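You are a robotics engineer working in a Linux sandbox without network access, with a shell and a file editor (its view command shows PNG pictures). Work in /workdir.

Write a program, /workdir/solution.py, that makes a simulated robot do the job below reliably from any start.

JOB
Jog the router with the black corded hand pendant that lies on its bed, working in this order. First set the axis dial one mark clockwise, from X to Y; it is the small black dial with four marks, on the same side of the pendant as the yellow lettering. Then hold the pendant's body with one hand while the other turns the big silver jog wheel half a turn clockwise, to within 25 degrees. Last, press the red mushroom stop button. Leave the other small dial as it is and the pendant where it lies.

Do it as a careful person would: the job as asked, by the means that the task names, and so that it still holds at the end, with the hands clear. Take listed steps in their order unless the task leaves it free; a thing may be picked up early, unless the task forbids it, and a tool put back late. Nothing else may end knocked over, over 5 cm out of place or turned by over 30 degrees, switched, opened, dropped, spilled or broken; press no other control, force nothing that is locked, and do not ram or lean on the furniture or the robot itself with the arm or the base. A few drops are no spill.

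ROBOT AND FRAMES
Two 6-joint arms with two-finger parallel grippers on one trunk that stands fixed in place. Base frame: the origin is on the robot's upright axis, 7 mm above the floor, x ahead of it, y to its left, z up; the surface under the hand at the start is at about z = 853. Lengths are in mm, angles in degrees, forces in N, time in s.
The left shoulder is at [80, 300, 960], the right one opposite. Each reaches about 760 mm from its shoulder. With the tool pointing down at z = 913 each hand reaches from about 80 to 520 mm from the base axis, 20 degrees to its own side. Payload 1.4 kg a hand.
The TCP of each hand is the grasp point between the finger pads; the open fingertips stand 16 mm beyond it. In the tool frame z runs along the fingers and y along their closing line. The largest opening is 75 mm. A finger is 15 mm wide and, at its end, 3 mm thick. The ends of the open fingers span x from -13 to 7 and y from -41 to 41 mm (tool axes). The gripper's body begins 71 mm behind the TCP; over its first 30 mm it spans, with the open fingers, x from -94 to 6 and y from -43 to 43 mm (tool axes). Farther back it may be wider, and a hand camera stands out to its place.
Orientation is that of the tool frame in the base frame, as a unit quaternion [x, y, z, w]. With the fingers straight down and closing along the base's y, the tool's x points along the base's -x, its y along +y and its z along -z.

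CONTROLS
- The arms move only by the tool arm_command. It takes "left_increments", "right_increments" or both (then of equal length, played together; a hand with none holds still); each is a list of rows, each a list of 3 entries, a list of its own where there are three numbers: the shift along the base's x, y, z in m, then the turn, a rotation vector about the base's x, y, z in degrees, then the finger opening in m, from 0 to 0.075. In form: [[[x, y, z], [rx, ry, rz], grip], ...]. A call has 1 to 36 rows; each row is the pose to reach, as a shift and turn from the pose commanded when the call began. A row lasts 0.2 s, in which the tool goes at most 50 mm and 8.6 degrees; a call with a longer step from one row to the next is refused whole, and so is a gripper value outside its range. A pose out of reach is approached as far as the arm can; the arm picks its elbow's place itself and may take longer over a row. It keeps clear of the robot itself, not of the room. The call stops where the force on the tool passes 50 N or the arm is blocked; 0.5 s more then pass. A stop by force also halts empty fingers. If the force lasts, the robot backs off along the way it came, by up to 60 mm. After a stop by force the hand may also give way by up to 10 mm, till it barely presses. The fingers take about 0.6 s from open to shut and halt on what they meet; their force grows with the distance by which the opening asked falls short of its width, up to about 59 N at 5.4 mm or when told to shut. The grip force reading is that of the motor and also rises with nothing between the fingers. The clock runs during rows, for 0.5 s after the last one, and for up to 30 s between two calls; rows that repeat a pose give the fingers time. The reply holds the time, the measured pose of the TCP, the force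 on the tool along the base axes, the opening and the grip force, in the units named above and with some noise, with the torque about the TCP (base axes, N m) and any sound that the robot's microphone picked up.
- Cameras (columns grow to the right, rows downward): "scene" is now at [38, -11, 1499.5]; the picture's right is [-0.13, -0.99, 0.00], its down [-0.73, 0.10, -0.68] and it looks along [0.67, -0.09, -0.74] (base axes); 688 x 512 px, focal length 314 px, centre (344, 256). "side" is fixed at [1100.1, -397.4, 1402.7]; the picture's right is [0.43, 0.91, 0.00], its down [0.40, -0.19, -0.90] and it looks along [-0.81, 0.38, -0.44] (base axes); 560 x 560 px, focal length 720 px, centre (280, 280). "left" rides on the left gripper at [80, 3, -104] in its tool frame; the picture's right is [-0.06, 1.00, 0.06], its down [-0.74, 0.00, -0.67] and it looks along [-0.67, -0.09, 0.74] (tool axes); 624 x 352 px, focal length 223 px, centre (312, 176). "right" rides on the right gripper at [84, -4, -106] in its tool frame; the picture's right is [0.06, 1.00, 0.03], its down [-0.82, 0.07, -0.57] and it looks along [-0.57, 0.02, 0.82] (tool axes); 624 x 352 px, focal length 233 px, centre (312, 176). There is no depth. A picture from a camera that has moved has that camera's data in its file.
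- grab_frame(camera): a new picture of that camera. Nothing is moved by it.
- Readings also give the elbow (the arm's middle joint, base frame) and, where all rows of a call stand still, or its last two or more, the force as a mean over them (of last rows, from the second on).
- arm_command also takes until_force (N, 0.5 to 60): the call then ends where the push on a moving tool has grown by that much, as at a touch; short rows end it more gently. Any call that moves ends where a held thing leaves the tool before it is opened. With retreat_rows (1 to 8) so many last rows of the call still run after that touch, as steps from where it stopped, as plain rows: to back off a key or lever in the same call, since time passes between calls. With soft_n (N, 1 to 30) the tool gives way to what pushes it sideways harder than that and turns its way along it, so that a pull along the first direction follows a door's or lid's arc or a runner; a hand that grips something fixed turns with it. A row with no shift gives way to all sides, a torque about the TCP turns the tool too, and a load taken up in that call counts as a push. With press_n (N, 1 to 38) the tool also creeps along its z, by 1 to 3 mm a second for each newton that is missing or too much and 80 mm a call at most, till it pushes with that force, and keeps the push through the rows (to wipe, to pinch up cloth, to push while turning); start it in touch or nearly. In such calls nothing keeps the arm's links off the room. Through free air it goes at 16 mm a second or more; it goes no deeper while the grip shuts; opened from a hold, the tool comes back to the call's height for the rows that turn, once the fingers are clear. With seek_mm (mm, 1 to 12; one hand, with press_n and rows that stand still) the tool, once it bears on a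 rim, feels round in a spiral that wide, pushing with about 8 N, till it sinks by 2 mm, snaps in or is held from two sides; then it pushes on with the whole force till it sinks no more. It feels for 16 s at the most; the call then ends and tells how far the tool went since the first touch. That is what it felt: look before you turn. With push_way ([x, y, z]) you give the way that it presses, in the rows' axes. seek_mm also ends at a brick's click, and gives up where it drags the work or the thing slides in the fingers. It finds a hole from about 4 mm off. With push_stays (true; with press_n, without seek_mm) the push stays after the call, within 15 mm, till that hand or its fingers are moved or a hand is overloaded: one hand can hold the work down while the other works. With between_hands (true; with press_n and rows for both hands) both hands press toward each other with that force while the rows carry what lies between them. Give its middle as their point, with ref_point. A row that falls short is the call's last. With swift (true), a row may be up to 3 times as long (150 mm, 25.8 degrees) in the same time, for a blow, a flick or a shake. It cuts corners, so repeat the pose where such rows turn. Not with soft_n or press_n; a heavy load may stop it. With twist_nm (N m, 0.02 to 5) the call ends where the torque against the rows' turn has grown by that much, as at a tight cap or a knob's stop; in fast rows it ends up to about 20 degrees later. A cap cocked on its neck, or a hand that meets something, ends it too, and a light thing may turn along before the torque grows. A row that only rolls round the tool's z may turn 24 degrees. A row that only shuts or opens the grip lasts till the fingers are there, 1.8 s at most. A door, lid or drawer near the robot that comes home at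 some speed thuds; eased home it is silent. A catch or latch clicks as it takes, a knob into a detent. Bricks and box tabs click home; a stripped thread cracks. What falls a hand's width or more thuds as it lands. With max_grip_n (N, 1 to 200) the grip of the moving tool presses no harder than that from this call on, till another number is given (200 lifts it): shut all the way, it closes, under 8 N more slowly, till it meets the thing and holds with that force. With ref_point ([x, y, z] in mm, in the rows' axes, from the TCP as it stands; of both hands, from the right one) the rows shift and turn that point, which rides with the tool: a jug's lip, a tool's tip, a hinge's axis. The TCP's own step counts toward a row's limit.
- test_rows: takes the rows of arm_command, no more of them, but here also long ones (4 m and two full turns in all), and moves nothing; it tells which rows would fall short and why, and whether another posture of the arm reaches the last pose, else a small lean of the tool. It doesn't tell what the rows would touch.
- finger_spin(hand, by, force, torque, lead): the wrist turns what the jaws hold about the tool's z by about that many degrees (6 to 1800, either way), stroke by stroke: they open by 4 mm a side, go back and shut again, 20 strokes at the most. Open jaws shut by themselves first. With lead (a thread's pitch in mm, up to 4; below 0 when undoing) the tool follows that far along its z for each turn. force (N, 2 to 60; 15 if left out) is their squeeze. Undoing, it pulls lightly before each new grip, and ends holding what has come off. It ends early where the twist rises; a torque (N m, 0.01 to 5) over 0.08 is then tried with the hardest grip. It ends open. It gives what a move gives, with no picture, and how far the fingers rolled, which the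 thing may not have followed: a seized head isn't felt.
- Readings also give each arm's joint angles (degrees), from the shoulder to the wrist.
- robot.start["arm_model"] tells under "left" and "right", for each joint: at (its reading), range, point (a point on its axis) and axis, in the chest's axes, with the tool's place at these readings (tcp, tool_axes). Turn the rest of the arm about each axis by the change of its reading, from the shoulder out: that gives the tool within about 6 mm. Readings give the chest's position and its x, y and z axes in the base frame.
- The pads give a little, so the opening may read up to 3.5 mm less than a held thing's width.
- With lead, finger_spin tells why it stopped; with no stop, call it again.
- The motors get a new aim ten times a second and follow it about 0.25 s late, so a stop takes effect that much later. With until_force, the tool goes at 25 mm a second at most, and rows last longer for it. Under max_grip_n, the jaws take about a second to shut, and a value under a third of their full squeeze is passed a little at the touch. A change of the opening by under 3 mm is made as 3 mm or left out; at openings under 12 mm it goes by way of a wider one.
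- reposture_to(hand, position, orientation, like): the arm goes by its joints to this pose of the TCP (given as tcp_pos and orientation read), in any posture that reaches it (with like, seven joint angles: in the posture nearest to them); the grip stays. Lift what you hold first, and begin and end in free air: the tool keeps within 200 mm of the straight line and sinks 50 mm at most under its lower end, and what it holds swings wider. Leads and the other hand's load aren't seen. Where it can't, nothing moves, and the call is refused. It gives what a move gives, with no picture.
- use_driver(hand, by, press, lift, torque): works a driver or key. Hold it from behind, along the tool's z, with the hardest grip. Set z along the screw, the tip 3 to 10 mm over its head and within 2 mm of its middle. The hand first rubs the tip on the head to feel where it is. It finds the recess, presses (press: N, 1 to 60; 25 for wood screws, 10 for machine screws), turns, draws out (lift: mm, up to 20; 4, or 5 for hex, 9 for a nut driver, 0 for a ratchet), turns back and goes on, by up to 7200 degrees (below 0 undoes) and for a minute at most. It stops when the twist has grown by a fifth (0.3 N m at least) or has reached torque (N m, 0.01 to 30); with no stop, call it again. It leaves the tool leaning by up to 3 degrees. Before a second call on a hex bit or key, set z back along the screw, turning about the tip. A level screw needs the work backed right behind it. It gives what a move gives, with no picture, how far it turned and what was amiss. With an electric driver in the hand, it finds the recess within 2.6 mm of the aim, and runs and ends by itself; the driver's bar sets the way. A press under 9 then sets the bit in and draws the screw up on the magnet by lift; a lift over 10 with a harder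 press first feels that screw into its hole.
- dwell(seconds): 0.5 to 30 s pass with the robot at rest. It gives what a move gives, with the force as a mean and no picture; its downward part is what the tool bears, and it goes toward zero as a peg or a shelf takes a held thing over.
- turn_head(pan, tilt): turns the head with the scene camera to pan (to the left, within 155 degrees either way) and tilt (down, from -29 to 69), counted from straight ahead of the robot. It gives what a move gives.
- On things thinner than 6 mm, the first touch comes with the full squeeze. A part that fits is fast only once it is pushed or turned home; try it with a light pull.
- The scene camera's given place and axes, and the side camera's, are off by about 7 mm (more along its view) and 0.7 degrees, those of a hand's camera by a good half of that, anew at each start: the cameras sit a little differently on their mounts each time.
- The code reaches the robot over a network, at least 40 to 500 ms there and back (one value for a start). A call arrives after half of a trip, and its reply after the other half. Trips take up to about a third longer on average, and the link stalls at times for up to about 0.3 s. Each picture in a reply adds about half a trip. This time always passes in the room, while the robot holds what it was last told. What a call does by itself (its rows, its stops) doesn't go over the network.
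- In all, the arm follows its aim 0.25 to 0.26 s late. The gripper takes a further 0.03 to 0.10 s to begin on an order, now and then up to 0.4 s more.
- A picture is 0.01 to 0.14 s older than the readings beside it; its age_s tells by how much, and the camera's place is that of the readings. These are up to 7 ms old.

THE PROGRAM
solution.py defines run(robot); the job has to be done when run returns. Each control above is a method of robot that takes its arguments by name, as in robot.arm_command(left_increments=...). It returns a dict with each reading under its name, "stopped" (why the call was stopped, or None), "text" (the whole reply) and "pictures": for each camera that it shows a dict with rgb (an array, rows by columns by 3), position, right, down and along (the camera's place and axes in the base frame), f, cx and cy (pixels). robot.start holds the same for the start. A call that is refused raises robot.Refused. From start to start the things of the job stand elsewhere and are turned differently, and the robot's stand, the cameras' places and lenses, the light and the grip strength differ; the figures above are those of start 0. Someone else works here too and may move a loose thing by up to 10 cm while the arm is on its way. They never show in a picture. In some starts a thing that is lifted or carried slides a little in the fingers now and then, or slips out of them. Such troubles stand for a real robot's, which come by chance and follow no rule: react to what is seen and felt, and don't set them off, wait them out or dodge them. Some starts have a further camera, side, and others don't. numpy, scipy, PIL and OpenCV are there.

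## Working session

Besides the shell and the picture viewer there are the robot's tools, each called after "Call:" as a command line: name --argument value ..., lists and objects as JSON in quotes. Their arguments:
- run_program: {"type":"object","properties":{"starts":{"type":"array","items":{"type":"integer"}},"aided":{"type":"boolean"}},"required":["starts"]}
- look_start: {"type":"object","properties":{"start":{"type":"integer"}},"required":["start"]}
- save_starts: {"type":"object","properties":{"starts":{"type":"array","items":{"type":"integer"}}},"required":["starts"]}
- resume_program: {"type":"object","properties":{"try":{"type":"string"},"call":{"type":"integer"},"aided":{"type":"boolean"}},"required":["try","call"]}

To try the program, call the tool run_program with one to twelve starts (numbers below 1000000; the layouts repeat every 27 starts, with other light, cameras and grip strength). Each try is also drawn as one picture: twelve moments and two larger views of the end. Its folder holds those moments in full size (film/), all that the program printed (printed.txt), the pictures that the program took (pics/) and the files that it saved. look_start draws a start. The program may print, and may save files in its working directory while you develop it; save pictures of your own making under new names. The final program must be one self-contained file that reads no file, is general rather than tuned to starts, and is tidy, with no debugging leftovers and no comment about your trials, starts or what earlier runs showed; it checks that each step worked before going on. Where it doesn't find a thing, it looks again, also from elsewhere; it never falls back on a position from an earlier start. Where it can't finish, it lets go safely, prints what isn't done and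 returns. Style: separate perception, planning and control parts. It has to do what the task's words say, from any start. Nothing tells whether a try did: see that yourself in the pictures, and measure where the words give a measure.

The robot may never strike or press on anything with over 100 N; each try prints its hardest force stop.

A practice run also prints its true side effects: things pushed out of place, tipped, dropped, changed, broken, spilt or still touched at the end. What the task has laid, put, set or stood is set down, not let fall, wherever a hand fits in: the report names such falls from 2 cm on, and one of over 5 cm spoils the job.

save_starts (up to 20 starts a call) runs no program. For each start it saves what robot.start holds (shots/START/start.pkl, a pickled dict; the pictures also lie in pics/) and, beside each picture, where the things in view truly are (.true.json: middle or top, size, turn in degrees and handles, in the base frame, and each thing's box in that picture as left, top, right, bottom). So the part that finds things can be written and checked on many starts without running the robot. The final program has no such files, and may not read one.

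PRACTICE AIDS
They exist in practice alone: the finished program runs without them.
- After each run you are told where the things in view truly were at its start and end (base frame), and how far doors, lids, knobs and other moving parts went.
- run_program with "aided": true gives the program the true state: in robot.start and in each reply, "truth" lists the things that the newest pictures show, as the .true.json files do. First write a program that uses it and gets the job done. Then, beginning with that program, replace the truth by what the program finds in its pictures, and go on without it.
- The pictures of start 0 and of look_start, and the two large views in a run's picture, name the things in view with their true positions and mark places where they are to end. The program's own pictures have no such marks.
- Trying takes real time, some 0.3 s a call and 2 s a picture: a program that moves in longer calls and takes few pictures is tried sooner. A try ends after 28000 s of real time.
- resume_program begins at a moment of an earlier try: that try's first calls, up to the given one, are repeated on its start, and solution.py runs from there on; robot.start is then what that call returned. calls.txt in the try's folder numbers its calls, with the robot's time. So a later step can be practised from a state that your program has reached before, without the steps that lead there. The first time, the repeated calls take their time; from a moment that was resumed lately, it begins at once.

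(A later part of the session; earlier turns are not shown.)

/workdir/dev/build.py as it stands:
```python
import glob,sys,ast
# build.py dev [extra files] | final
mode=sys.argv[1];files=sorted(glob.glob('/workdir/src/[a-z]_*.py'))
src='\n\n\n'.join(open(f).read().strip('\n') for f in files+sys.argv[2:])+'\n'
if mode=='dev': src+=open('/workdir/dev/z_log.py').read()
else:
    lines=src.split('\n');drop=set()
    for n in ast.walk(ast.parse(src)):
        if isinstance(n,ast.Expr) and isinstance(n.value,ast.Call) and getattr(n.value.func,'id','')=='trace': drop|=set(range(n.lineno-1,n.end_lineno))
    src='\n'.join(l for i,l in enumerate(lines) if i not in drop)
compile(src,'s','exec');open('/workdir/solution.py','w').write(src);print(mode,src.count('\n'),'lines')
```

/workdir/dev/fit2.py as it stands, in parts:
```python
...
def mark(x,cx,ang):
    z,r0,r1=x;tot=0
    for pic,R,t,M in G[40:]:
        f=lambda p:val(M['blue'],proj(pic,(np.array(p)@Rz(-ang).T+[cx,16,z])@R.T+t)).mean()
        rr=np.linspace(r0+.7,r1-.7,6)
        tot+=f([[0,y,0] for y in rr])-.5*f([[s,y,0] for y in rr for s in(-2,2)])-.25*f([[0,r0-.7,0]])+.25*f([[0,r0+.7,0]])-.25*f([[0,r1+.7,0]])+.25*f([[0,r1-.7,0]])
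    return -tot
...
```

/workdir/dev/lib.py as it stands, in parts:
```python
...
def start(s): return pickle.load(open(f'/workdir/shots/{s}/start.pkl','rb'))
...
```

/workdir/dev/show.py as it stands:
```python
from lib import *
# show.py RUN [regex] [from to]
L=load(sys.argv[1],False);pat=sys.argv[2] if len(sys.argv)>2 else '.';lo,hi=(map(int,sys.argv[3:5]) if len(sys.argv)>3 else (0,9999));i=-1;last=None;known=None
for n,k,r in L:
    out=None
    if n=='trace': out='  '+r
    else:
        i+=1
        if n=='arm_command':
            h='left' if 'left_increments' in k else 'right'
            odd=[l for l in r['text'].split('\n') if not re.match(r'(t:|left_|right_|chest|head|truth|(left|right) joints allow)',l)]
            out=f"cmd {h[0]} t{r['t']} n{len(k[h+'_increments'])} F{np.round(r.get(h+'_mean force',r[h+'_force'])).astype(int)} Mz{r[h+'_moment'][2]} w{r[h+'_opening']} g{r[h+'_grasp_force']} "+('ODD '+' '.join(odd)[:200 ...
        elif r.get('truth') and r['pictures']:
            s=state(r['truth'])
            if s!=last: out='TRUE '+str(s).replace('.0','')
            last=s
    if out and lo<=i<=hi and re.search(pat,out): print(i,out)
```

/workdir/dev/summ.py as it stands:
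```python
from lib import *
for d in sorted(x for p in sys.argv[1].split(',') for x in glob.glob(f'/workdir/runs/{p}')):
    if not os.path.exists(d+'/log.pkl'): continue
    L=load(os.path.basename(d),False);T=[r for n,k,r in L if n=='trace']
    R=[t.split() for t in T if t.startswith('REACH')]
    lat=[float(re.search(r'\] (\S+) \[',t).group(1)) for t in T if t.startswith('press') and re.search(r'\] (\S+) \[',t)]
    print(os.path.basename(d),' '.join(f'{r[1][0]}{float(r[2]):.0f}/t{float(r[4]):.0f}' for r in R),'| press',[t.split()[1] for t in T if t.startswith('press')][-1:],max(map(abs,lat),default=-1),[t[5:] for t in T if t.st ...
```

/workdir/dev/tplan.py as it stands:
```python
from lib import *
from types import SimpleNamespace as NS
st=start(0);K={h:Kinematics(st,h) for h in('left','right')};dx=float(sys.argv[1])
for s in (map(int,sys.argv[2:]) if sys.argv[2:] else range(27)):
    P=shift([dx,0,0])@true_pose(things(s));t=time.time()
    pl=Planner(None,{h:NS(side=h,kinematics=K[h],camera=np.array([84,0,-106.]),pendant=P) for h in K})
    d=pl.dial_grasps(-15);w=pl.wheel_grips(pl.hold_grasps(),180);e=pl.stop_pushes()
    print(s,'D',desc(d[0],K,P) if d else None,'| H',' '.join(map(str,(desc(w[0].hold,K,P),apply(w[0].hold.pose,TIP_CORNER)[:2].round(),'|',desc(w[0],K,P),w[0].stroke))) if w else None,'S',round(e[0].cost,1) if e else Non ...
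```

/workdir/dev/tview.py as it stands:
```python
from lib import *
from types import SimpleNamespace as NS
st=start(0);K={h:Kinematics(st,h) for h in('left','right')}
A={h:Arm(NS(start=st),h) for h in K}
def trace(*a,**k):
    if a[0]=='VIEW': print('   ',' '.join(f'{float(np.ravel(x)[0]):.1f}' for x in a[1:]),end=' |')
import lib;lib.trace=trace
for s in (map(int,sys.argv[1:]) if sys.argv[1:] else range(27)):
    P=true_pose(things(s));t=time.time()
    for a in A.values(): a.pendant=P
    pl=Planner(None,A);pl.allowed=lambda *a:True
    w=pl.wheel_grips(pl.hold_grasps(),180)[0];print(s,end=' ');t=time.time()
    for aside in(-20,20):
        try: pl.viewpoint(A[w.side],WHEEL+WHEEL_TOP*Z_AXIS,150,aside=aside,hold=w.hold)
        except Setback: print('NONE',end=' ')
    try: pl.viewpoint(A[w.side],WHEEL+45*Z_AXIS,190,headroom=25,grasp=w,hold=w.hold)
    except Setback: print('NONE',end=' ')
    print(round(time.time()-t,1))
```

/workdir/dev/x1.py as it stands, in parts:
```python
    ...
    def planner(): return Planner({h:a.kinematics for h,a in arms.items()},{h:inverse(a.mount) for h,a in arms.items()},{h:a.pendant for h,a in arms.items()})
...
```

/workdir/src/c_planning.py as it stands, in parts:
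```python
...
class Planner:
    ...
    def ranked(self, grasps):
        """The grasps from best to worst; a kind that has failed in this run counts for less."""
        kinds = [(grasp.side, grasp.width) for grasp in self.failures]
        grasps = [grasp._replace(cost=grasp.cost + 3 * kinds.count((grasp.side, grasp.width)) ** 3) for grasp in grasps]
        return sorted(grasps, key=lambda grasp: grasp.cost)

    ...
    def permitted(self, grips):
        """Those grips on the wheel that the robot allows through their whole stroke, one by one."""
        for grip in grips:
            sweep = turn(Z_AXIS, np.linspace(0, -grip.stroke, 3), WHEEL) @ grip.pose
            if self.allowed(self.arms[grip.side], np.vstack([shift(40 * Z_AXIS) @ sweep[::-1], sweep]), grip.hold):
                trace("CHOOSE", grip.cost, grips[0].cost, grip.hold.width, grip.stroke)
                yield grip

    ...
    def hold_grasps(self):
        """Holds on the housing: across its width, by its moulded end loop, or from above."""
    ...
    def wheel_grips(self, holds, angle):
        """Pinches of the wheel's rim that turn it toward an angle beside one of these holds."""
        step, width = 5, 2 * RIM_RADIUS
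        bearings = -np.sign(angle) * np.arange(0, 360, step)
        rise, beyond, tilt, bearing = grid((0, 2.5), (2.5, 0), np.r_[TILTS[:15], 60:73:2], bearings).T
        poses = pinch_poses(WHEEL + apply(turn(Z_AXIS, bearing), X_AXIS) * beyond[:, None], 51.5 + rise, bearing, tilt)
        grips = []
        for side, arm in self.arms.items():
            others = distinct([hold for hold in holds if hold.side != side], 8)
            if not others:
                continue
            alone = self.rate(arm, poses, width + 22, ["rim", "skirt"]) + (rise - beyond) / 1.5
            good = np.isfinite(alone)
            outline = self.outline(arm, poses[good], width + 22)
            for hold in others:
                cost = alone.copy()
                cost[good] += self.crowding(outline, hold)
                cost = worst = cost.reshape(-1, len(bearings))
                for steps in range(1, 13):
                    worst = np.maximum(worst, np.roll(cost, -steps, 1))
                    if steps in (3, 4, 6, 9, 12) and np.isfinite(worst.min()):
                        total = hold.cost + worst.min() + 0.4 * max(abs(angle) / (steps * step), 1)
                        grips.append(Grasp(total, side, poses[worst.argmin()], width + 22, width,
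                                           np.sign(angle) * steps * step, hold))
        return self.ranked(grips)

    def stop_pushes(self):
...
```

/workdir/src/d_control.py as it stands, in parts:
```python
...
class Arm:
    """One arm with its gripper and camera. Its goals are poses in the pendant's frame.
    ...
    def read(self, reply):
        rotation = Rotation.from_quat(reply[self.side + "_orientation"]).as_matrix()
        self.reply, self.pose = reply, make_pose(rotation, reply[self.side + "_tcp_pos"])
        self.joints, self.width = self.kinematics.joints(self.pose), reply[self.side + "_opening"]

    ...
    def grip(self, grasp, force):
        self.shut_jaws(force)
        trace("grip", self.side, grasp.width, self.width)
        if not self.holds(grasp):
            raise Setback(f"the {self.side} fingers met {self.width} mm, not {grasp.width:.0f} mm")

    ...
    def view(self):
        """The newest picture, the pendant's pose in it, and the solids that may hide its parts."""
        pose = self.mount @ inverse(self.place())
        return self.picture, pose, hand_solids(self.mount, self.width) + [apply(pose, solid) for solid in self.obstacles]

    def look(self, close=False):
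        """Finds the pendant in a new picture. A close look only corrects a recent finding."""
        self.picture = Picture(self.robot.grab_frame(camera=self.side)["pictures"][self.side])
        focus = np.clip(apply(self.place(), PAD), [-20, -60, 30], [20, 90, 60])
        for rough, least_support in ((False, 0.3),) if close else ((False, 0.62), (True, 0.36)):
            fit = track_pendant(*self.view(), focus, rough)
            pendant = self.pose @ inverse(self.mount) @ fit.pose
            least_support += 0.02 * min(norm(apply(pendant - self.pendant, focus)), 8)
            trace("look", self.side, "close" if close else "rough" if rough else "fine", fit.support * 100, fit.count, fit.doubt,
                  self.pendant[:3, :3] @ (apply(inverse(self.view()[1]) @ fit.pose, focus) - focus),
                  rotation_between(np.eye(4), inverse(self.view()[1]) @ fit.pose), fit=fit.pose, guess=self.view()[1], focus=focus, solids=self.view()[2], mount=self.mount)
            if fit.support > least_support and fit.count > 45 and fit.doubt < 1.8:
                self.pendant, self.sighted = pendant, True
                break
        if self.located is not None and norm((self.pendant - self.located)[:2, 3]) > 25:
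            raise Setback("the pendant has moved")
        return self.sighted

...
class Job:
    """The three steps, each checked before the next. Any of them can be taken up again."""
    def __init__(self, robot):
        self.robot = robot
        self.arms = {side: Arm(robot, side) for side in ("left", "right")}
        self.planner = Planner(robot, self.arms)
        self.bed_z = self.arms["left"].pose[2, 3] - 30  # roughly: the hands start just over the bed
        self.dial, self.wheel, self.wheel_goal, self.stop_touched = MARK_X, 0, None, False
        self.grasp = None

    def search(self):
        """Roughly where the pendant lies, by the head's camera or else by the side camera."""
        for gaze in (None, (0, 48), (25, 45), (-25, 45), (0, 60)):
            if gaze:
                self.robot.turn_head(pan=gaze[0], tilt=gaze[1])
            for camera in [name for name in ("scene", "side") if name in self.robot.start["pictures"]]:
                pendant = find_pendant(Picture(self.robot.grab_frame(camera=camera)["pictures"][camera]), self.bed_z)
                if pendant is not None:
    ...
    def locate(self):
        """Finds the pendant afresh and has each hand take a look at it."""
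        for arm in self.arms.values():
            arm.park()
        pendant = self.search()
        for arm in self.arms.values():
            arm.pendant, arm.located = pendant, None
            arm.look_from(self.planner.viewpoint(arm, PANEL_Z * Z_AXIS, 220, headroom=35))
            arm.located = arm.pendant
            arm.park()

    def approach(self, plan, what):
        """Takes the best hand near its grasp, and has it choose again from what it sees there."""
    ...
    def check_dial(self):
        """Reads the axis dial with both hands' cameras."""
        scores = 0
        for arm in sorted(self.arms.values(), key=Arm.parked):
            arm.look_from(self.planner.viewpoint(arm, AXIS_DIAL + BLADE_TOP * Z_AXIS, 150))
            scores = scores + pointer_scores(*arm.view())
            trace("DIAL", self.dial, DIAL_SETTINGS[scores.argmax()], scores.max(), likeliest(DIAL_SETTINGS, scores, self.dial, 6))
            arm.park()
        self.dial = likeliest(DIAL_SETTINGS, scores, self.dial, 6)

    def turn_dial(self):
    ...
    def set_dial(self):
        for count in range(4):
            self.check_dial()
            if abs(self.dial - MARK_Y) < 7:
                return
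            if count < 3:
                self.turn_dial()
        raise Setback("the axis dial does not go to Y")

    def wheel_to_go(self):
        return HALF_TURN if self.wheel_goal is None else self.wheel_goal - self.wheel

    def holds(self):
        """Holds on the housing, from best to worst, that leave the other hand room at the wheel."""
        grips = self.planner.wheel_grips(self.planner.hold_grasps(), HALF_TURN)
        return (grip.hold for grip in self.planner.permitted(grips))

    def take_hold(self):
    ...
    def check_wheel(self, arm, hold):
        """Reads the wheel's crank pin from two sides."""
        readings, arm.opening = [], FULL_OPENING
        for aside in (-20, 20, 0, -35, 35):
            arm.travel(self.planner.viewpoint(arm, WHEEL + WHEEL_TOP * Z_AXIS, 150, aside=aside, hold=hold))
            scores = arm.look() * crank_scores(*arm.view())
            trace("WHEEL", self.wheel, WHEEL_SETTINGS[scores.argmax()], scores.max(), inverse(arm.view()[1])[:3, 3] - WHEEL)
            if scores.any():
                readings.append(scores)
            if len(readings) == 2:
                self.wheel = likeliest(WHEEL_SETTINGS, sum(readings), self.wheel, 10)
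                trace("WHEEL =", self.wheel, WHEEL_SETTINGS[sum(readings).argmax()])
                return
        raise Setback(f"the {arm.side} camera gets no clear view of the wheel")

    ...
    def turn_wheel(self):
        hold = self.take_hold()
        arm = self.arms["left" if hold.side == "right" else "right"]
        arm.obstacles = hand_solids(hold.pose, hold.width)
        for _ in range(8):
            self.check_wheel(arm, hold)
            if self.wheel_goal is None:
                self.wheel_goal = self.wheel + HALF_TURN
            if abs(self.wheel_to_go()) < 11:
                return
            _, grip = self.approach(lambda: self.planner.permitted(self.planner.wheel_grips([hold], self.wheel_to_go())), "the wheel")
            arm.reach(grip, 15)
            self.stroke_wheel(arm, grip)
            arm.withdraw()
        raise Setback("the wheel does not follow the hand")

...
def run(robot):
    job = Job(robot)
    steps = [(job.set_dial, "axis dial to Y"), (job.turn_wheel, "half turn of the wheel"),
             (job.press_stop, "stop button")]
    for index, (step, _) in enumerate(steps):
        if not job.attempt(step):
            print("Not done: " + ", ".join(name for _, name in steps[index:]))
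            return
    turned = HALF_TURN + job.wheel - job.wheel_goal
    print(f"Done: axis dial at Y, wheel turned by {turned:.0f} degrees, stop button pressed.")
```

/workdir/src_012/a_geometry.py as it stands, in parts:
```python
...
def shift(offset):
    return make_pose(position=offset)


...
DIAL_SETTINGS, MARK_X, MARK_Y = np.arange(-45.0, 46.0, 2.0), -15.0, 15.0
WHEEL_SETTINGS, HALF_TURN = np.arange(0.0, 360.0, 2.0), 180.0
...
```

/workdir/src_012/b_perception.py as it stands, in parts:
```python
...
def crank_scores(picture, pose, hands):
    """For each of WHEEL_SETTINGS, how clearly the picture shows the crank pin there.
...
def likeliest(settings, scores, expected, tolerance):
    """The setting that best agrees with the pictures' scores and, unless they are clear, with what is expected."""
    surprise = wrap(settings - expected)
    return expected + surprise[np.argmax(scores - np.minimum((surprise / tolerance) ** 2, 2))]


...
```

```bash
cd /workdir && python3 - <<'E'
p='/workdir/src/d_control.py';s=open(p).read()
def rep(a,b):
    global s
    assert s.count(a)==1,(a,s.count(a))
    s=s.replace(a,b)
rep("fit.doubt < 1.8","fit.doubt < 2.4")
rep('''        self.grasp = None

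    def search(self):
        """Roughly where the pendant lies, by the head's camera or else by the side camera."""
        for gaze in (None, (0, 48), (25, 45), (-25, 45), (0, 60)):
            if gaze:
                self.robot.turn_head(pan=gaze[0], tilt=gaze[1])
            for camera in [name for name in ("scene", "side") if name in self.robot.start["pictures"]]:
''','''        self.grasp = None  # the one being tried
        self.crank_views = []  # what the pictures have shown of the crank pin since it was last read

    def search(self):
        """Roughly where the pendant lies, by the head's camera or else by any other."""
        cameras = [name for name in ("scene", "side", "left", "right") if name in self.robot.start["pictures"]]
        for gaze in (None, (0, 48), (25, 45), (-25, 45), (0, 60)):
            if gaze:
                self.robot.turn_head(pan=gaze[0], tilt=gaze[1])
            for camera in cameras:
''')
rep('''            arm.located = arm.pendant
''','''            arm.located = arm.pendant
            self.crank_views.append(crank_scores(*arm.view()))
''')
rep('''            trace("DIAL", self.dial,''','''            self.crank_views.append(crank_scores(*arm.view()))
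            trace("DIAL", self.dial,''')
rep('''        """Reads the axis dial with both hands' cameras."""''','''        """Reads the axis dial with both hands' cameras. After a click they need only confirm the mark."""''')
rep('''        self.dial = likeliest(DIAL_SETTINGS, scores, self.dial, 6)
''','''        reading = likeliest(DIAL_SETTINGS, scores, self.dial, 6)
        if self.dial != MARK_Y or abs(reading - MARK_Y) > 10:
            self.dial = reading
''')
rep("abs(self.dial - MARK_Y) < 7","abs(self.dial - MARK_Y) < 5")
rep('''                self.wheel = likeliest(WHEEL_SETTINGS, sum(readings), self.wheel, 10)
                trace("WHEEL =", self.wheel, WHEEL_SETTINGS[sum(readings).argmax()])
''','''                self.wheel = likeliest(WHEEL_SETTINGS, sum(readings + self.crank_views), self.wheel, 10)
                trace("WHEEL =", self.wheel, WHEEL_SETTINGS[sum(readings + self.crank_views).argmax()])
                self.crank_views = []
''')
rep('''            _, grip = self.approach(lambda: self.planner.permitted(self.planner.wheel_grips([hold], self.wheel_to_go())), "the wheel")
''','''            _, grip = self.approach(lambda: self.planner.wheel_grips([hold], self.wheel_to_go()), "the wheel")
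''')
rep('''        grips = self.planner.wheel_grips(self.planner.hold_grasps(), HALF_TURN)
        return (grip.hold for grip in self.planner.permitted(grips))
''','''        return (grip.hold for grip in self.planner.wheel_grips(self.planner.hold_grasps(), HALF_TURN))
''')
rep('''             (job.press_stop, "stop button")]''','''             (job.set_dial, "last check of the axis dial"), (job.press_stop, "stop button")]''')
open(p,'w').write(s)
p='/workdir/src/c_planning.py';s=open(p).read()
rep('''        return self.ranked(grips)
''','''        return self.permitted(self.ranked(grips))
''')
open(p,'w').write(s)
E
cd dev && sed -i 's/w=pl.wheel_grips(pl.hold_grasps(),180);/pl.allowed=lambda *a:True;w=list(pl.wheel_grips(pl.hold_grasps(),180));/' tplan.py && sed -i 's/w=pl.wheel_grips(pl.hold_grasps(),180)\[0\]/w=next(pl.wheel_grips(pl.hold_grasps(),180))/' tview.py && python3 tplan.py 60 24 22 3 && python3 tplan.py 300 24; python3 tplan.py -100 10 6 2 8 21; python3 -c "import scipy;print(scipy.__version__)"; cat z_log.py
```

```text
24 D l w7 c12.0 t66 b-81 l24 e23 | H None S 5.3 0.2
22 D r w19 c22.6 t69 b15 l18 e19 | H l w9 c15.5 t58 b0 l-20 e22 [  0. 106.] | r w46 c33.1 t70 b15 l0 e16 15 S 10.0 0.1
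3 D None | H r w0 c22.6 t60 b150 l0 e39 [27. 40.] | l w46 c26.9 t66 b90 l0 e40 30 S 6.1 0.4
24 D None | H None S None 0.1
10 D r w7 c0.0 t12 b105 l0 e77 | H r w72 c0.1 t4 b90 l0 e55 [-0. 65.] | l w46 c2.4 t64 b85 l0 e69 45 S 0.0 2.9
6 D l w7 c0.0 t12 b105 l0 e59 | H r w9 c6.4 t36 b-180 l0 e66 [  0. 106.] | l w46 c6.1 t28 b135 l0 e96 60 S 1.5 2.5
2 D l w7 c0.0 t4 b-75 l0 e56 | H l w72 c0.6 t44 b-90 l0 e116 [ 0. 68.] | r w46 c0.5 t36 b70 l0 e52 60 S 0.0 3.0
8 D l w7 c0.0 t12 b-75 l0 e51 | H r w72 c0.9 t52 b-90 l0 e81 [ 0. 67.] | l w46 c1.4 t40 b-140 l0 e79 45 S 0.0 2.7
21 D l w7 c0.0 t8 b-75 l0 e57 | H l w72 c1.3 t44 b-90 l0 e122 [ 0. 68.] | r w46 c1.7 t40 b20 l0 e41 60 S 0.0 3.3
1.16.1


# ---- development only ----
import pickle as _pickle, traceback as _tb
_LOG = []
def trace(*a, **k):
    def f(x):
        if isinstance(x, (float, np.floating)): return '%.1f' % x
        if isinstance(x, np.ndarray): return '[' + ' '.join('%.1f' % v for v in x.ravel()) + ']'
        return str(x)
    _LOG.append(('trace', k, ' '.join(map(f, a))))
def _slim(r):
    r = dict(r)
    r['pictures'] = {c: {k: v for k, v in p.items() if k != 'rgb'} for c, p in r.get('pictures', {}).items()}
    return r
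class _Spy:
    def __init__(s, robot):
        s.robot = robot; s.Refused = robot.Refused; s.start = robot.start; _LOG.append(('start', {}, _slim(robot.start)))
    def __getattr__(s, name):
        def call(**k):
            r = getattr(s.robot, name)(**k); _LOG.append((name, k, _slim(r))); return r
        return call
_run = run
def run(robot):
    try: _run(_Spy(robot))
    except Exception: print(_tb.format_exc()[-700:]); trace(_tb.format_exc()[-700:])
    finally: _pickle.dump(_LOG, open('log.pkl', 'wb'))
```

```bash
cd /workdir && cat > dev/x_moved.py <<'E'
_reach, _approach, _n = Arm.reach, Job.approach, [0, 0]
def _jolt(job, size):
    rng = np.random.default_rng(int(abs(job.bed_z) * 100) + sum(_n)); a = rng.uniform(0, 6.28)
    d = shift([-abs(size * np.cos(a)), size * np.sin(a), 0])
    for arm in job.arms.values(): arm.pendant, arm.located = d @ arm.pendant, d @ arm.located
    trace("JOLT", d[:3, 3]); print("jolt", d[:2, 3].round())
def _r(self, grasp, entry):
    _n[0] += 1
    if _n[0] in (1, 3, 6): _jolt(_n_job[0], {1: 35, 3: 90, 6: 60}[_n[0]])
    return _reach(self, grasp, entry)
_n_job = []
def _a(self, plan, what):
    _n_job[:] = [self]; _n[1] += 1
    if _n[1] == 2: _jolt(self, 95)
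    return _approach(self, plan, what)
Arm.reach, Job.approach = _r, _a
E
python3 dev/build.py dev dev/x_moved.py
```

```text
dev 1375 lines
```

Call:
run_program --starts '[2002,2007,2013,2021]' --aided true

```text
start 2002: the program ran to its end; ended at 463 s after 240 calls; force stops 0; side effects: none; picture: runs/015_start2002/film.png
truly, at the start (base frame, mm): axis selector dial middle [557.0, 26.0, 912.0], turned to -15.0 degrees (shut -45.0, open 45.0); jog pendant middle [575.0, 20.0, 882.0], turned 10.0 degrees; jog wheel middle [584.0, -34.0, 912.0], turned to 0.0 degrees (shut 0.0, open 360.0); emergency stop button middle [566.0, 72.0, 920.0], slid to 0.0 (shut 0.0, open 4.0); pendant cord middle [596.0, 135.0, 818.0]; step selector dial middle [590.0, 32.0, 912.0], turned to 0.0 degrees (shut -35.0, open 35.0); brass setting block middle [775.0, 188.0, 873.0], turned -91.0 degrees
truly, at the end (base frame, mm): axis selector dial middle [559.0, 27.0, 912.0], turned to 15.0 degrees (shut -45.0, open 45.0); jog pendant middle [576.0, 21.0, 882.0], turned 9.0 degrees; jog wheel middle [585.0, -34.0, 912.0], turned to 176.6 degrees (shut 0.0, open 360.0); emergency stop button middle [568.0, 73.0, 916.0], slid to 4.5 (shut 0.0, open 4.0); pendant cord middle [596.0, 135.0, 818.0]; step selector dial middle [591.0, 32.0, 912.0], turned to 0.0 degrees (shut -35.0, open 35.0); brass setting block middle [775.0, 188.0, 873.0], turned -91.0 degrees
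truly, parts that move: axis selector dial turns from -45 (shut) to 45 (open) degrees: -15 at the start, -15 to 17.5 on the way, 15 at the end; jog wheel turns from 0 (shut) to 360 (open) degrees: 0 at the start, -0.5 to 176.6 on the way, 176.6 at the end; emergency stop button slides from 0 (shut) to 4 (open) mm: 0 at the start, 0 to 4.5 on the way, 4.5 at the end; step selector dial turns from -35 (shut) to 35 (open) degrees: 0 at the start, 0 to 0 on the way, 0 at the end; wooden clamp knob turns from -180 (shut) to 1800 (open) degrees: -128 at the start, -128 to -128 on the way, -128 at the end; wooden clamp arm turns from 0 (shut) to 80 (open) degrees: 0 at the start, 0 to 0 on the way, 0 at the end; spindle head slides from -70 (shut) to 75 (open) mm: -0 at the start, -0 to -0 on the way, -0 at the end; brush skirt slides from 0 (shut) to 30 (open) mm: -0 at the start, -0 to -0 on the way, -0 at the end
jolt [-33. -11.]
Setback: the pendant has moved
jolt [-59.  75.]
Setback: the left camera does not find the pendant where it was
jolt [-64. -63.]
Setback: the left camera has lost sight of the pendant
jolt [-13.  59.]
Setback: the pendant has moved
Done: axis dial at Y, wheel turned by 170 degrees, stop button pressed.

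start 2007: the program ran to its end; ended at 438 s after 217 calls; force stops 0; side effects: none; picture: runs/015_start2007/film.png
truly, at the start (base frame, mm): axis selector dial middle [544.0, -41.0, 916.0], turned to -15.0 degrees (shut -45.0, open 45.0); jog pendant middle [562.0, -37.0, 886.0], turned 38.0 degrees; jog wheel middle [596.0, -81.0, 915.0], turned to -0.0 degrees (shut 0.0, open 360.0); emergency stop button middle [529.0, 4.0, 924.0], slid to 0.0 (shut 0.0, open 4.0); pendant cord middle [688.0, 105.0, 815.0]; step selector dial middle [570.0, -20.0, 916.0], turned to -0.0 degrees (shut -35.0, open 35.0); brass setting block middle [789.0, 151.0, 877.0], turned -93.0 degrees
truly, at the end (base frame, mm): axis selector dial middle [542.0, -42.0, 916.0], turned to 15.0 degrees (shut -45.0, open 45.0); jog pendant middle [560.0, -39.0, 886.0], turned 38.0 degrees; jog wheel middle [594.0, -83.0, 915.0], turned to 176.1 degrees (shut 0.0, open 360.0); emergency stop button middle [528.0, 3.0, 920.0], slid to 4.5 (shut 0.0, open 4.0); step selector dial middle [568.0, -22.0, 916.0], turned to 0.0 degrees (shut -35.0, open 35.0); pendant cord middle [687.0, 105.0, 815.0]; brass setting block middle [789.0, 151.0, 877.0], turned -93.0 degrees
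truly, parts that move: axis selector dial turns from -45 (shut) to 45 (open) degrees: -15 at the start, -15 to 17 on the way, 15 at the end; jog wheel turns from 0 (shut) to 360 (open) degrees: -0 at the start, -0 to 177.2 on the way, 176.1 at the end; emergency stop button slides from 0 (shut) to 4 (open) mm: 0 at the start, 0 to 4.5 on the way, 4.5 at the end; step selector dial turns from -35 (shut) to 35 (open) degrees: -0 at the start, -0 to -0 on the way, 0 at the end; wooden clamp knob turns from -180 (shut) to 1800 (open) degrees: -128 at the start, -128 to -128 on the way, -128 at the end; wooden clamp arm turns from 0 (shut) to 80 (open) degrees: 0 at the start, 0 to 0 on the way, 0 at the end; secondary mouse button slides from 0 (shut) to 2 (open) mm: -0 at the start, -0 to -0 on the way, -0 at the end; spindle head slides from -70 (shut) to 75 (open) mm: -0 at the start, -0 to -0 on the way, -0 at the end
jolt [-34.  -8.]
Setback: the pendant has moved
jolt [-88. -35.]
Setback: the right camera does not find the pendant where it was
jolt [-71.  56.]
Setback: the pendant has moved
jolt [-28.  53.]
Setback: the pendant has moved
Done: axis dial at Y, wheel turned by 172 degrees, stop button pressed.

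start 2013: the program ran to its end; ended at 507 s after 235 calls; force stops 0; side effects: none; picture: runs/015_start2013/film.png
truly, at the start (base frame, mm): axis selector dial middle [569.0, -22.0, 908.0], turned to -15.0 degrees (shut -45.0, open 45.0); jog pendant middle [563.0, -5.0, 877.0], turned 138.0 degrees; jog wheel middle [600.0, 36.0, 907.0], turned to 0.0 degrees (shut 0.0, open 360.0); emergency stop button middle [527.0, -44.0, 916.0], slid to 0.0 (shut 0.0, open 4.0); step selector dial middle [545.0, 0.0, 908.0], turned to 0.0 degrees (shut -35.0, open 35.0); pendant cord middle [759.0, 201.0, 717.0]
truly, at the end (base frame, mm): axis selector dial middle [570.0, -21.0, 908.0], turned to 15.0 degrees (shut -45.0, open 45.0); jog pendant middle [563.0, -3.0, 877.0], turned 139.0 degrees; jog wheel middle [600.0, 38.0, 907.0], turned to 180.8 degrees (shut 0.0, open 360.0); emergency stop button middle [528.0, -43.0, 912.0], slid to 4.5 (shut 0.0, open 4.0); step selector dial middle [545.0, 1.0, 908.0], turned to -0.0 degrees (shut -35.0, open 35.0)
truly, parts that move: axis selector dial turns from -45 (shut) to 45 (open) degrees: -15 at the start, -15 to 15 on the way, 15 at the end; jog wheel turns from 0 (shut) to 360 (open) degrees: 0 at the start, 0 to 180.8 on the way, 180.8 at the end; emergency stop button slides from 0 (shut) to 4 (open) mm: 0 at the start, 0 to 4.5 on the way, 4.5 at the end; step selector dial turns from -35 (shut) to 35 (open) degrees: 0 at the start, 0 to 0 on the way, -0 at the end; secondary mouse button slides from 0 (shut) to 2 (open) mm: -0 at the start, -0 to -0 on the way, -0 at the end; scroll wheel turns from 0 (shut) to 360 (open) degrees: 0 at the start, 0 to 0 on the way, 0 at the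 end; primary mouse button slides from 0 (shut) to 2 (open) mm: -0 at the start, -0 to -0 on the way, -0 at the end; wooden clamp knob turns from -180 (shut) to 1800 (open) degrees: -128 at the start, -128 to -128 on the way, -128 at the end
jolt [ -1. -35.]
Setback: the pendant has moved
jolt [-93. -21.]
Setback: the pendant has moved
jolt [ -5. -90.]
Setback: the pendant has moved
jolt [-52.  31.]
Setback: the pendant has moved
Done: axis dial at Y, wheel turned by 180 degrees, stop button pressed.

start 2021: the program ran to its end; ended at 508 s after 280 calls; force stops 0; side effects: none; picture: runs/015_start2021/film.png
truly, at the start (base frame, mm): axis selector dial middle [591.0, 65.0, 910.0], turned to -15.0 degrees (shut -45.0, open 45.0); jog pendant middle [606.0, 54.0, 880.0], turned -7.0 degrees; jog wheel middle [600.0, 0.0, 910.0], turned to -0.0 degrees (shut 0.0, open 360.0); emergency stop button middle [613.0, 106.0, 918.0], slid to 0.0 (shut 0.0, open 4.0); pendant cord middle [614.0, 190.0, 821.0]; step selector dial middle [624.0, 61.0, 910.0], turned to 0.0 degrees (shut -35.0, open 35.0); brass setting block middle [784.0, 271.0, 871.0], turned -86.0 degrees
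truly, at the end (base frame, mm): axis selector dial middle [606.0, 65.0, 910.0], turned to 15.0 degrees (shut -45.0, open 45.0); jog pendant middle [620.0, 54.0, 880.0], turned -10.0 degrees; jog wheel middle [611.0, -1.0, 910.0], turned to 178.0 degrees (shut 0.0, open 360.0); emergency stop button middle [629.0, 106.0, 914.0], slid to 4.5 (shut 0.0, open 4.0); pendant cord middle [618.0, 193.0, 820.0]; step selector dial middle [638.0, 60.0, 910.0], turned to 0.0 degrees (shut -35.0, open 35.0); brass setting block middle [784.0, 271.0, 871.0], turned -86.0 degrees
truly, parts that move: axis selector dial turns from -45 (shut) to 45 (open) degrees: -15 at the start, -15 to 15 on the way, 15 at the end; jog wheel turns from 0 (shut) to 360 (open) degrees: -0 at the start, -0 to 178 on the way, 178 at the end; emergency stop button slides from 0 (shut) to 4 (open) mm: 0 at the start, 0 to 4.5 on the way, 4.5 at the end; step selector dial turns from -35 (shut) to 35 (open) degrees: 0 at the start, 0 to 0 on the way, 0 at the end; secondary mouse button slides from 0 (shut) to 2 (open) mm: -0 at the start, -0 to -0 on the way, -0 at the end; scroll wheel turns from 0 (shut) to 360 (open) degrees: 0 at the start, 0 to 0 on the way, 0 at the end; primary mouse button slides from 0 (shut) to 2 (open) mm: -0 at the start, -0 to -0 on the way, -0 at the end; wooden clamp knob turns from -180 (shut) to 1800 (open) degrees: -128 at the start, -128 to -128 on the way, -128 at the end
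jolt [-29.  20.]
Setback: the pendant has moved
jolt [-36.  88.]
Setback: the pendant has moved
Setback: the right fingers met 0.0 mm, not 7 mm
jolt [-67. -60.]
Setback: the left camera has lost sight of the pendant
jolt [-17. -57.]
Setback: the pendant has moved
Done: axis dial at Y, wheel turned by 174 degrees, stop button pressed.
```

```bash
cd /workdir/dev && python3 summ.py '015*'; python3 show.py 015_start2021 | grep -B28 -A3 "met 0.0" | cut -c1-140;  python3 show.py 015_start2021 'TRUE|REACH|grip|SETB' | cut -c1-100 | awk 'NR<60'
```

```text
015_start2002 r19/t56 l19/t56 l72/t52 l72/t52 r46/t48 r46/t44 l72/t52 l0/t36 | press ['3'] 0.2 ['84.8 71.3'] | W ['4 4', '172 172', '174 178'] S 4
015_start2007 l7/t44 r19/t36 l72/t48 l72/t48 r46/t48 l0/t36 r0/t40 | press ['6'] 1.8 ['86.1 74.8'] | W ['2 2', '174 174'] S 4
015_start2013 r7/t44 r7/t44 r72/t44 r72/t44 l46/t52 r0/t32 l0/t40 | press ['6'] 0.4 ['93.1 78.4'] | W ['-2 358', '178 182'] S 4
015_start2021 l19/t48 r7/t58 l19/t48 r19/t64 l9/t45 r46/t56 l9/t45 r46/t56 l0/t48 | press ['6'] 0.2 ['79.7 69.7'] | W ['4 4', '4 4', '178 176'] S 5
54 cmd r t131.0 n6 F[-2 -1  1] Mz-0.06 w23.5 g0.2 
55   look right close 47.6 86 0.4 [-1.7 -2.8 1.8] [-0.6 1.5 -0.5]
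55   home right [-2.3 -2.4 0.5] 1.6 [-1.0 0.3 -1.4]
56 cmd r t132.4 n2 F[-5 -1 -3] Mz-0.01 w23.5 g0.1 
57   look right close 42.1 84 0.4 [1.3 -1.9 0.4] [-0.4 -0.1 0.1]
57   home right [2.4 -0.9 4.3] -3.8 [0.2 1.2 2.6]
58 cmd r t133.9 n3 F[-1 -1 -2] Mz-0.04 w23.5 g0.1 
59   look right close 44.1 84 0.4 [0.3 -0.4 0.7] [0.7 0.2 -0.1]
59   home right [0.3 -1.4 3.2] -1.6 [0.2 0.3 5.1]
59   home right [0.8 -0.6 -11.8] 3.1 [0.0 0.0 0.0]
60 cmd r t135.6 n4 F[6 3 1] Mz-0.04 w23.5 g0.1 
61   look right close 46.5 118 0.4 [0.6 -1.6 -1.1] [-0.4 0.3 0.1]
61   home right [0.2 -2.3 -6.6] 1.6 [-0.4 -0.6 -5.5]
62 cmd r t137.2 n3 F[-7 -3 -1] Mz-0.01 w23.5 g0.1 
63   look right close 60.2 173 0.7 [-0.2 -1.2 2.5] [1.6 0.1 -0.1]
63   home right [1.7 -2.6 6.5] -4.0 [1.6 -2.0 -1.5]
64 cmd r t138.7 n3 F[ 3  1 -1] Mz0.01 w23.5 g0.1 
65   look right close 58.0 168 0.6 [0.1 -0.4 1.7] [0.2 0.0 0.1]
65   home right [0.7 -0.6 5.4] -2.4 [2.1 -2.2 2.3]
66 cmd r t140.3 n3 F[ 2  2 -2] Mz-0.04 w23.5 g0.0 
67   look right close 55.3 145 0.5 [0.8 0.9 -1.7] [-1.3 -0.2 -0.1]
67   home right [-0.2 0.8 -2.0] 0.9 [1.2 -2.2 2.0]
68 cmd r t141.6 n2 F[-5 -2  0] Mz-0.01 w23.5 g0.1 
69   look right close 53.4 148 0.4 [-0.5 0.1 -1.2] [-0.2 0.1 -0.2]
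69   home right [-1.8 -0.3 -2.1] 2.3 [-0.1 -2.6 1.1]
70 cmd r t143.6 n5 F[-4 -2 -2] Mz0.0 w23.5 g0.1 
71 cmd r t146.0 n6 F[1 1 0] Mz0.07 w0.0 g39.1 
71   grip right 7.0 0.0
71   SETBACK the right fingers met 0.0 mm, not 7 mm
72 cmd r t148.7 n10 F[8 4 0] Mz-0.01 w0.0 g39.1 
73 cmd r t154.3 n25 F[3 0 2] Mz0.04 w0.0 g39.2 
74 TRUE ([615, 56, 880], -10, 0, -15, -0, 0, 0)
0 TRUE ([606, 54, 880], -7, 0, -15, 0, -0, 0)
17   REACH left 19.0 1.5 48.0 [-28.2 34.8 67.9 37.1 -23.3 -24.3]
19   SETBACK the pendant has moved
35   SETBACK the pendant has moved
51   REACH right 7.0 3.4 57.9 [28.4 49.8 46.7 30.5 -34.8 -45.5]
71   grip right 7.0 0.0
71   SETBACK the right fingers met 0.0 mm, not 7 mm
74 TRUE ([615, 56, 880], -10, 0, -15, -0, 0, 0)
88   REACH left 19.0 4.5 48.0 [-36.9 37.5 63.4 39.6 -24.3 -26.4]
91   SETBACK the left camera has lost sight of the pendant
108   REACH right 19.0 4.7 64.0 [38.2 44.7 62.6 6.2 14.2 8.3]
118   grip right 19.0 21.8
121 TRUE ([616, 56, 880], -11, 0, -6.6, 0, 0, 0)
123 TRUE ([616, 55, 880], -11, 0, -2.7, 0, 0, 0)
125 TRUE ([616, 55, 880], -11, 0, 1.7, 0, 0, 0)
127 TRUE ([616, 55, 880], -11, 0, 5.8, 0, 0, 0)
129 TRUE ([616, 55, 880], -11, 0, 10.3, 0, 0, 0)
131 TRUE ([616, 55, 880], -11, 0, 14.7, 0, 0, 0)
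137 TRUE ([616, 55, 880], -11, 0, 14.8, 0, 0, 0)
145   REACH left 9.4 6.7 44.9 [-11.4 46.3 55.1 36.7 7.2 -8.2]
153   grip left 9.4 9.9
155 TRUE ([617, 54, 880], -11, 0, 14.9, 0, 0, 0)
161 TRUE ([617, 54, 880], -11, 0, 14.9, 0, 0.1, 0)
166   REACH right 46.4 6.9 56.0 [16.8 37.5 66.3 25.0 -34.3 -24.7]
168   SETBACK the pendant has moved
186   REACH left 9.4 6.7 44.9 [-11.4 46.6 54.6 36.9 7.4 -8.1]
196   grip left 9.4 9.9
198 TRUE ([619, 54, 880], -10, 0, 15, 0, 0.1, 0)
209   REACH right 46.4 9.9 56.0 [22.1 47.0 50.5 29.5 -30.8 -21.7]
219   grip right 46.4 46.2
222 TRUE ([619, 54, 880], -10, 0, 15, 0, 59.1, 0)
232   grip right 46.4 45.8
235 TRUE ([620, 54, 880], -10, 0, 15, 0, 118.8, 0)
241   grip right 46.4 45.1
248 TRUE ([620, 54, 880], -10, 0, 15, 0, 178, 0)
265   REACH left 0 3.8 48.0 [-18.1 43.9 49.0 41.9 1.7 -0.3]
279 TRUE ([620, 54, 880], -10, 0, 15, 0, 178, 4.5)
```

```bash
cd /workdir && ls . src dev && wc -l src/* && cat dev/build.py
```

```text
.:
dev
pics
runs
shots
solution.py
src
src_008
src_012
start0

dev:
A.npy
V.pkl
WQ.pkl
X.pkl
an1.py
an2.py
an3.py
an4.py
an5.py
an6.py
an7.py
an8.py
ba.py
base.py
build.py
creep.py
drift.py
fing.py
fing2.py
fit2.py
j.py
kin.py
lib.py
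lk.py
m.png
m1.png
m_scene.png
m_side.png
mont.py
mont2.py
pics.py
reach.py
show.py
sink.py
summ.py
t1.py
t10.py
t2.py
t3.py
t4.py
t5.py
t6.py
t7.py
t8.py
t8b.py
t9.py
tile.py
top.py
tper.py
tplan.py
trk.py
tview.py
x1.py
x_guard.py
x_moved.py
z_log.py
zoom.py

src:
a_geometry.py
b_perception.py
c_planning.py
d_control.py
  114 src/a_geometry.py
  368 src/b_perception.py
  396 src/c_planning.py
  448 src/d_control.py
 1326 total
import glob,sys,ast
# build.py dev [extra files] | final
mode=sys.argv[1];files=sorted(glob.glob('/workdir/src/[a-z]_*.py'))
src='\n\n\n'.join(open(f).read().strip('\n') for f in files+sys.argv[2:])+'\n'
if mode=='dev': src+=open('/workdir/dev/z_log.py').read()
else:
    lines=src.split('\n');drop=set()
    for n in ast.walk(ast.parse(src)):
        if isinstance(n,ast.Expr) and isinstance(n.value,ast.Call) and getattr(n.value.func,'id','')=='trace': drop|=set(range(n.lineno-1,n.end_lineno))
    src='\n'.join(l for i,l in enumerate(lines) if i not in drop)
compile(src,'s','exec');open('/workdir/solution.py','w').write(src);print(mode,src.count('\n'),'lines')
```

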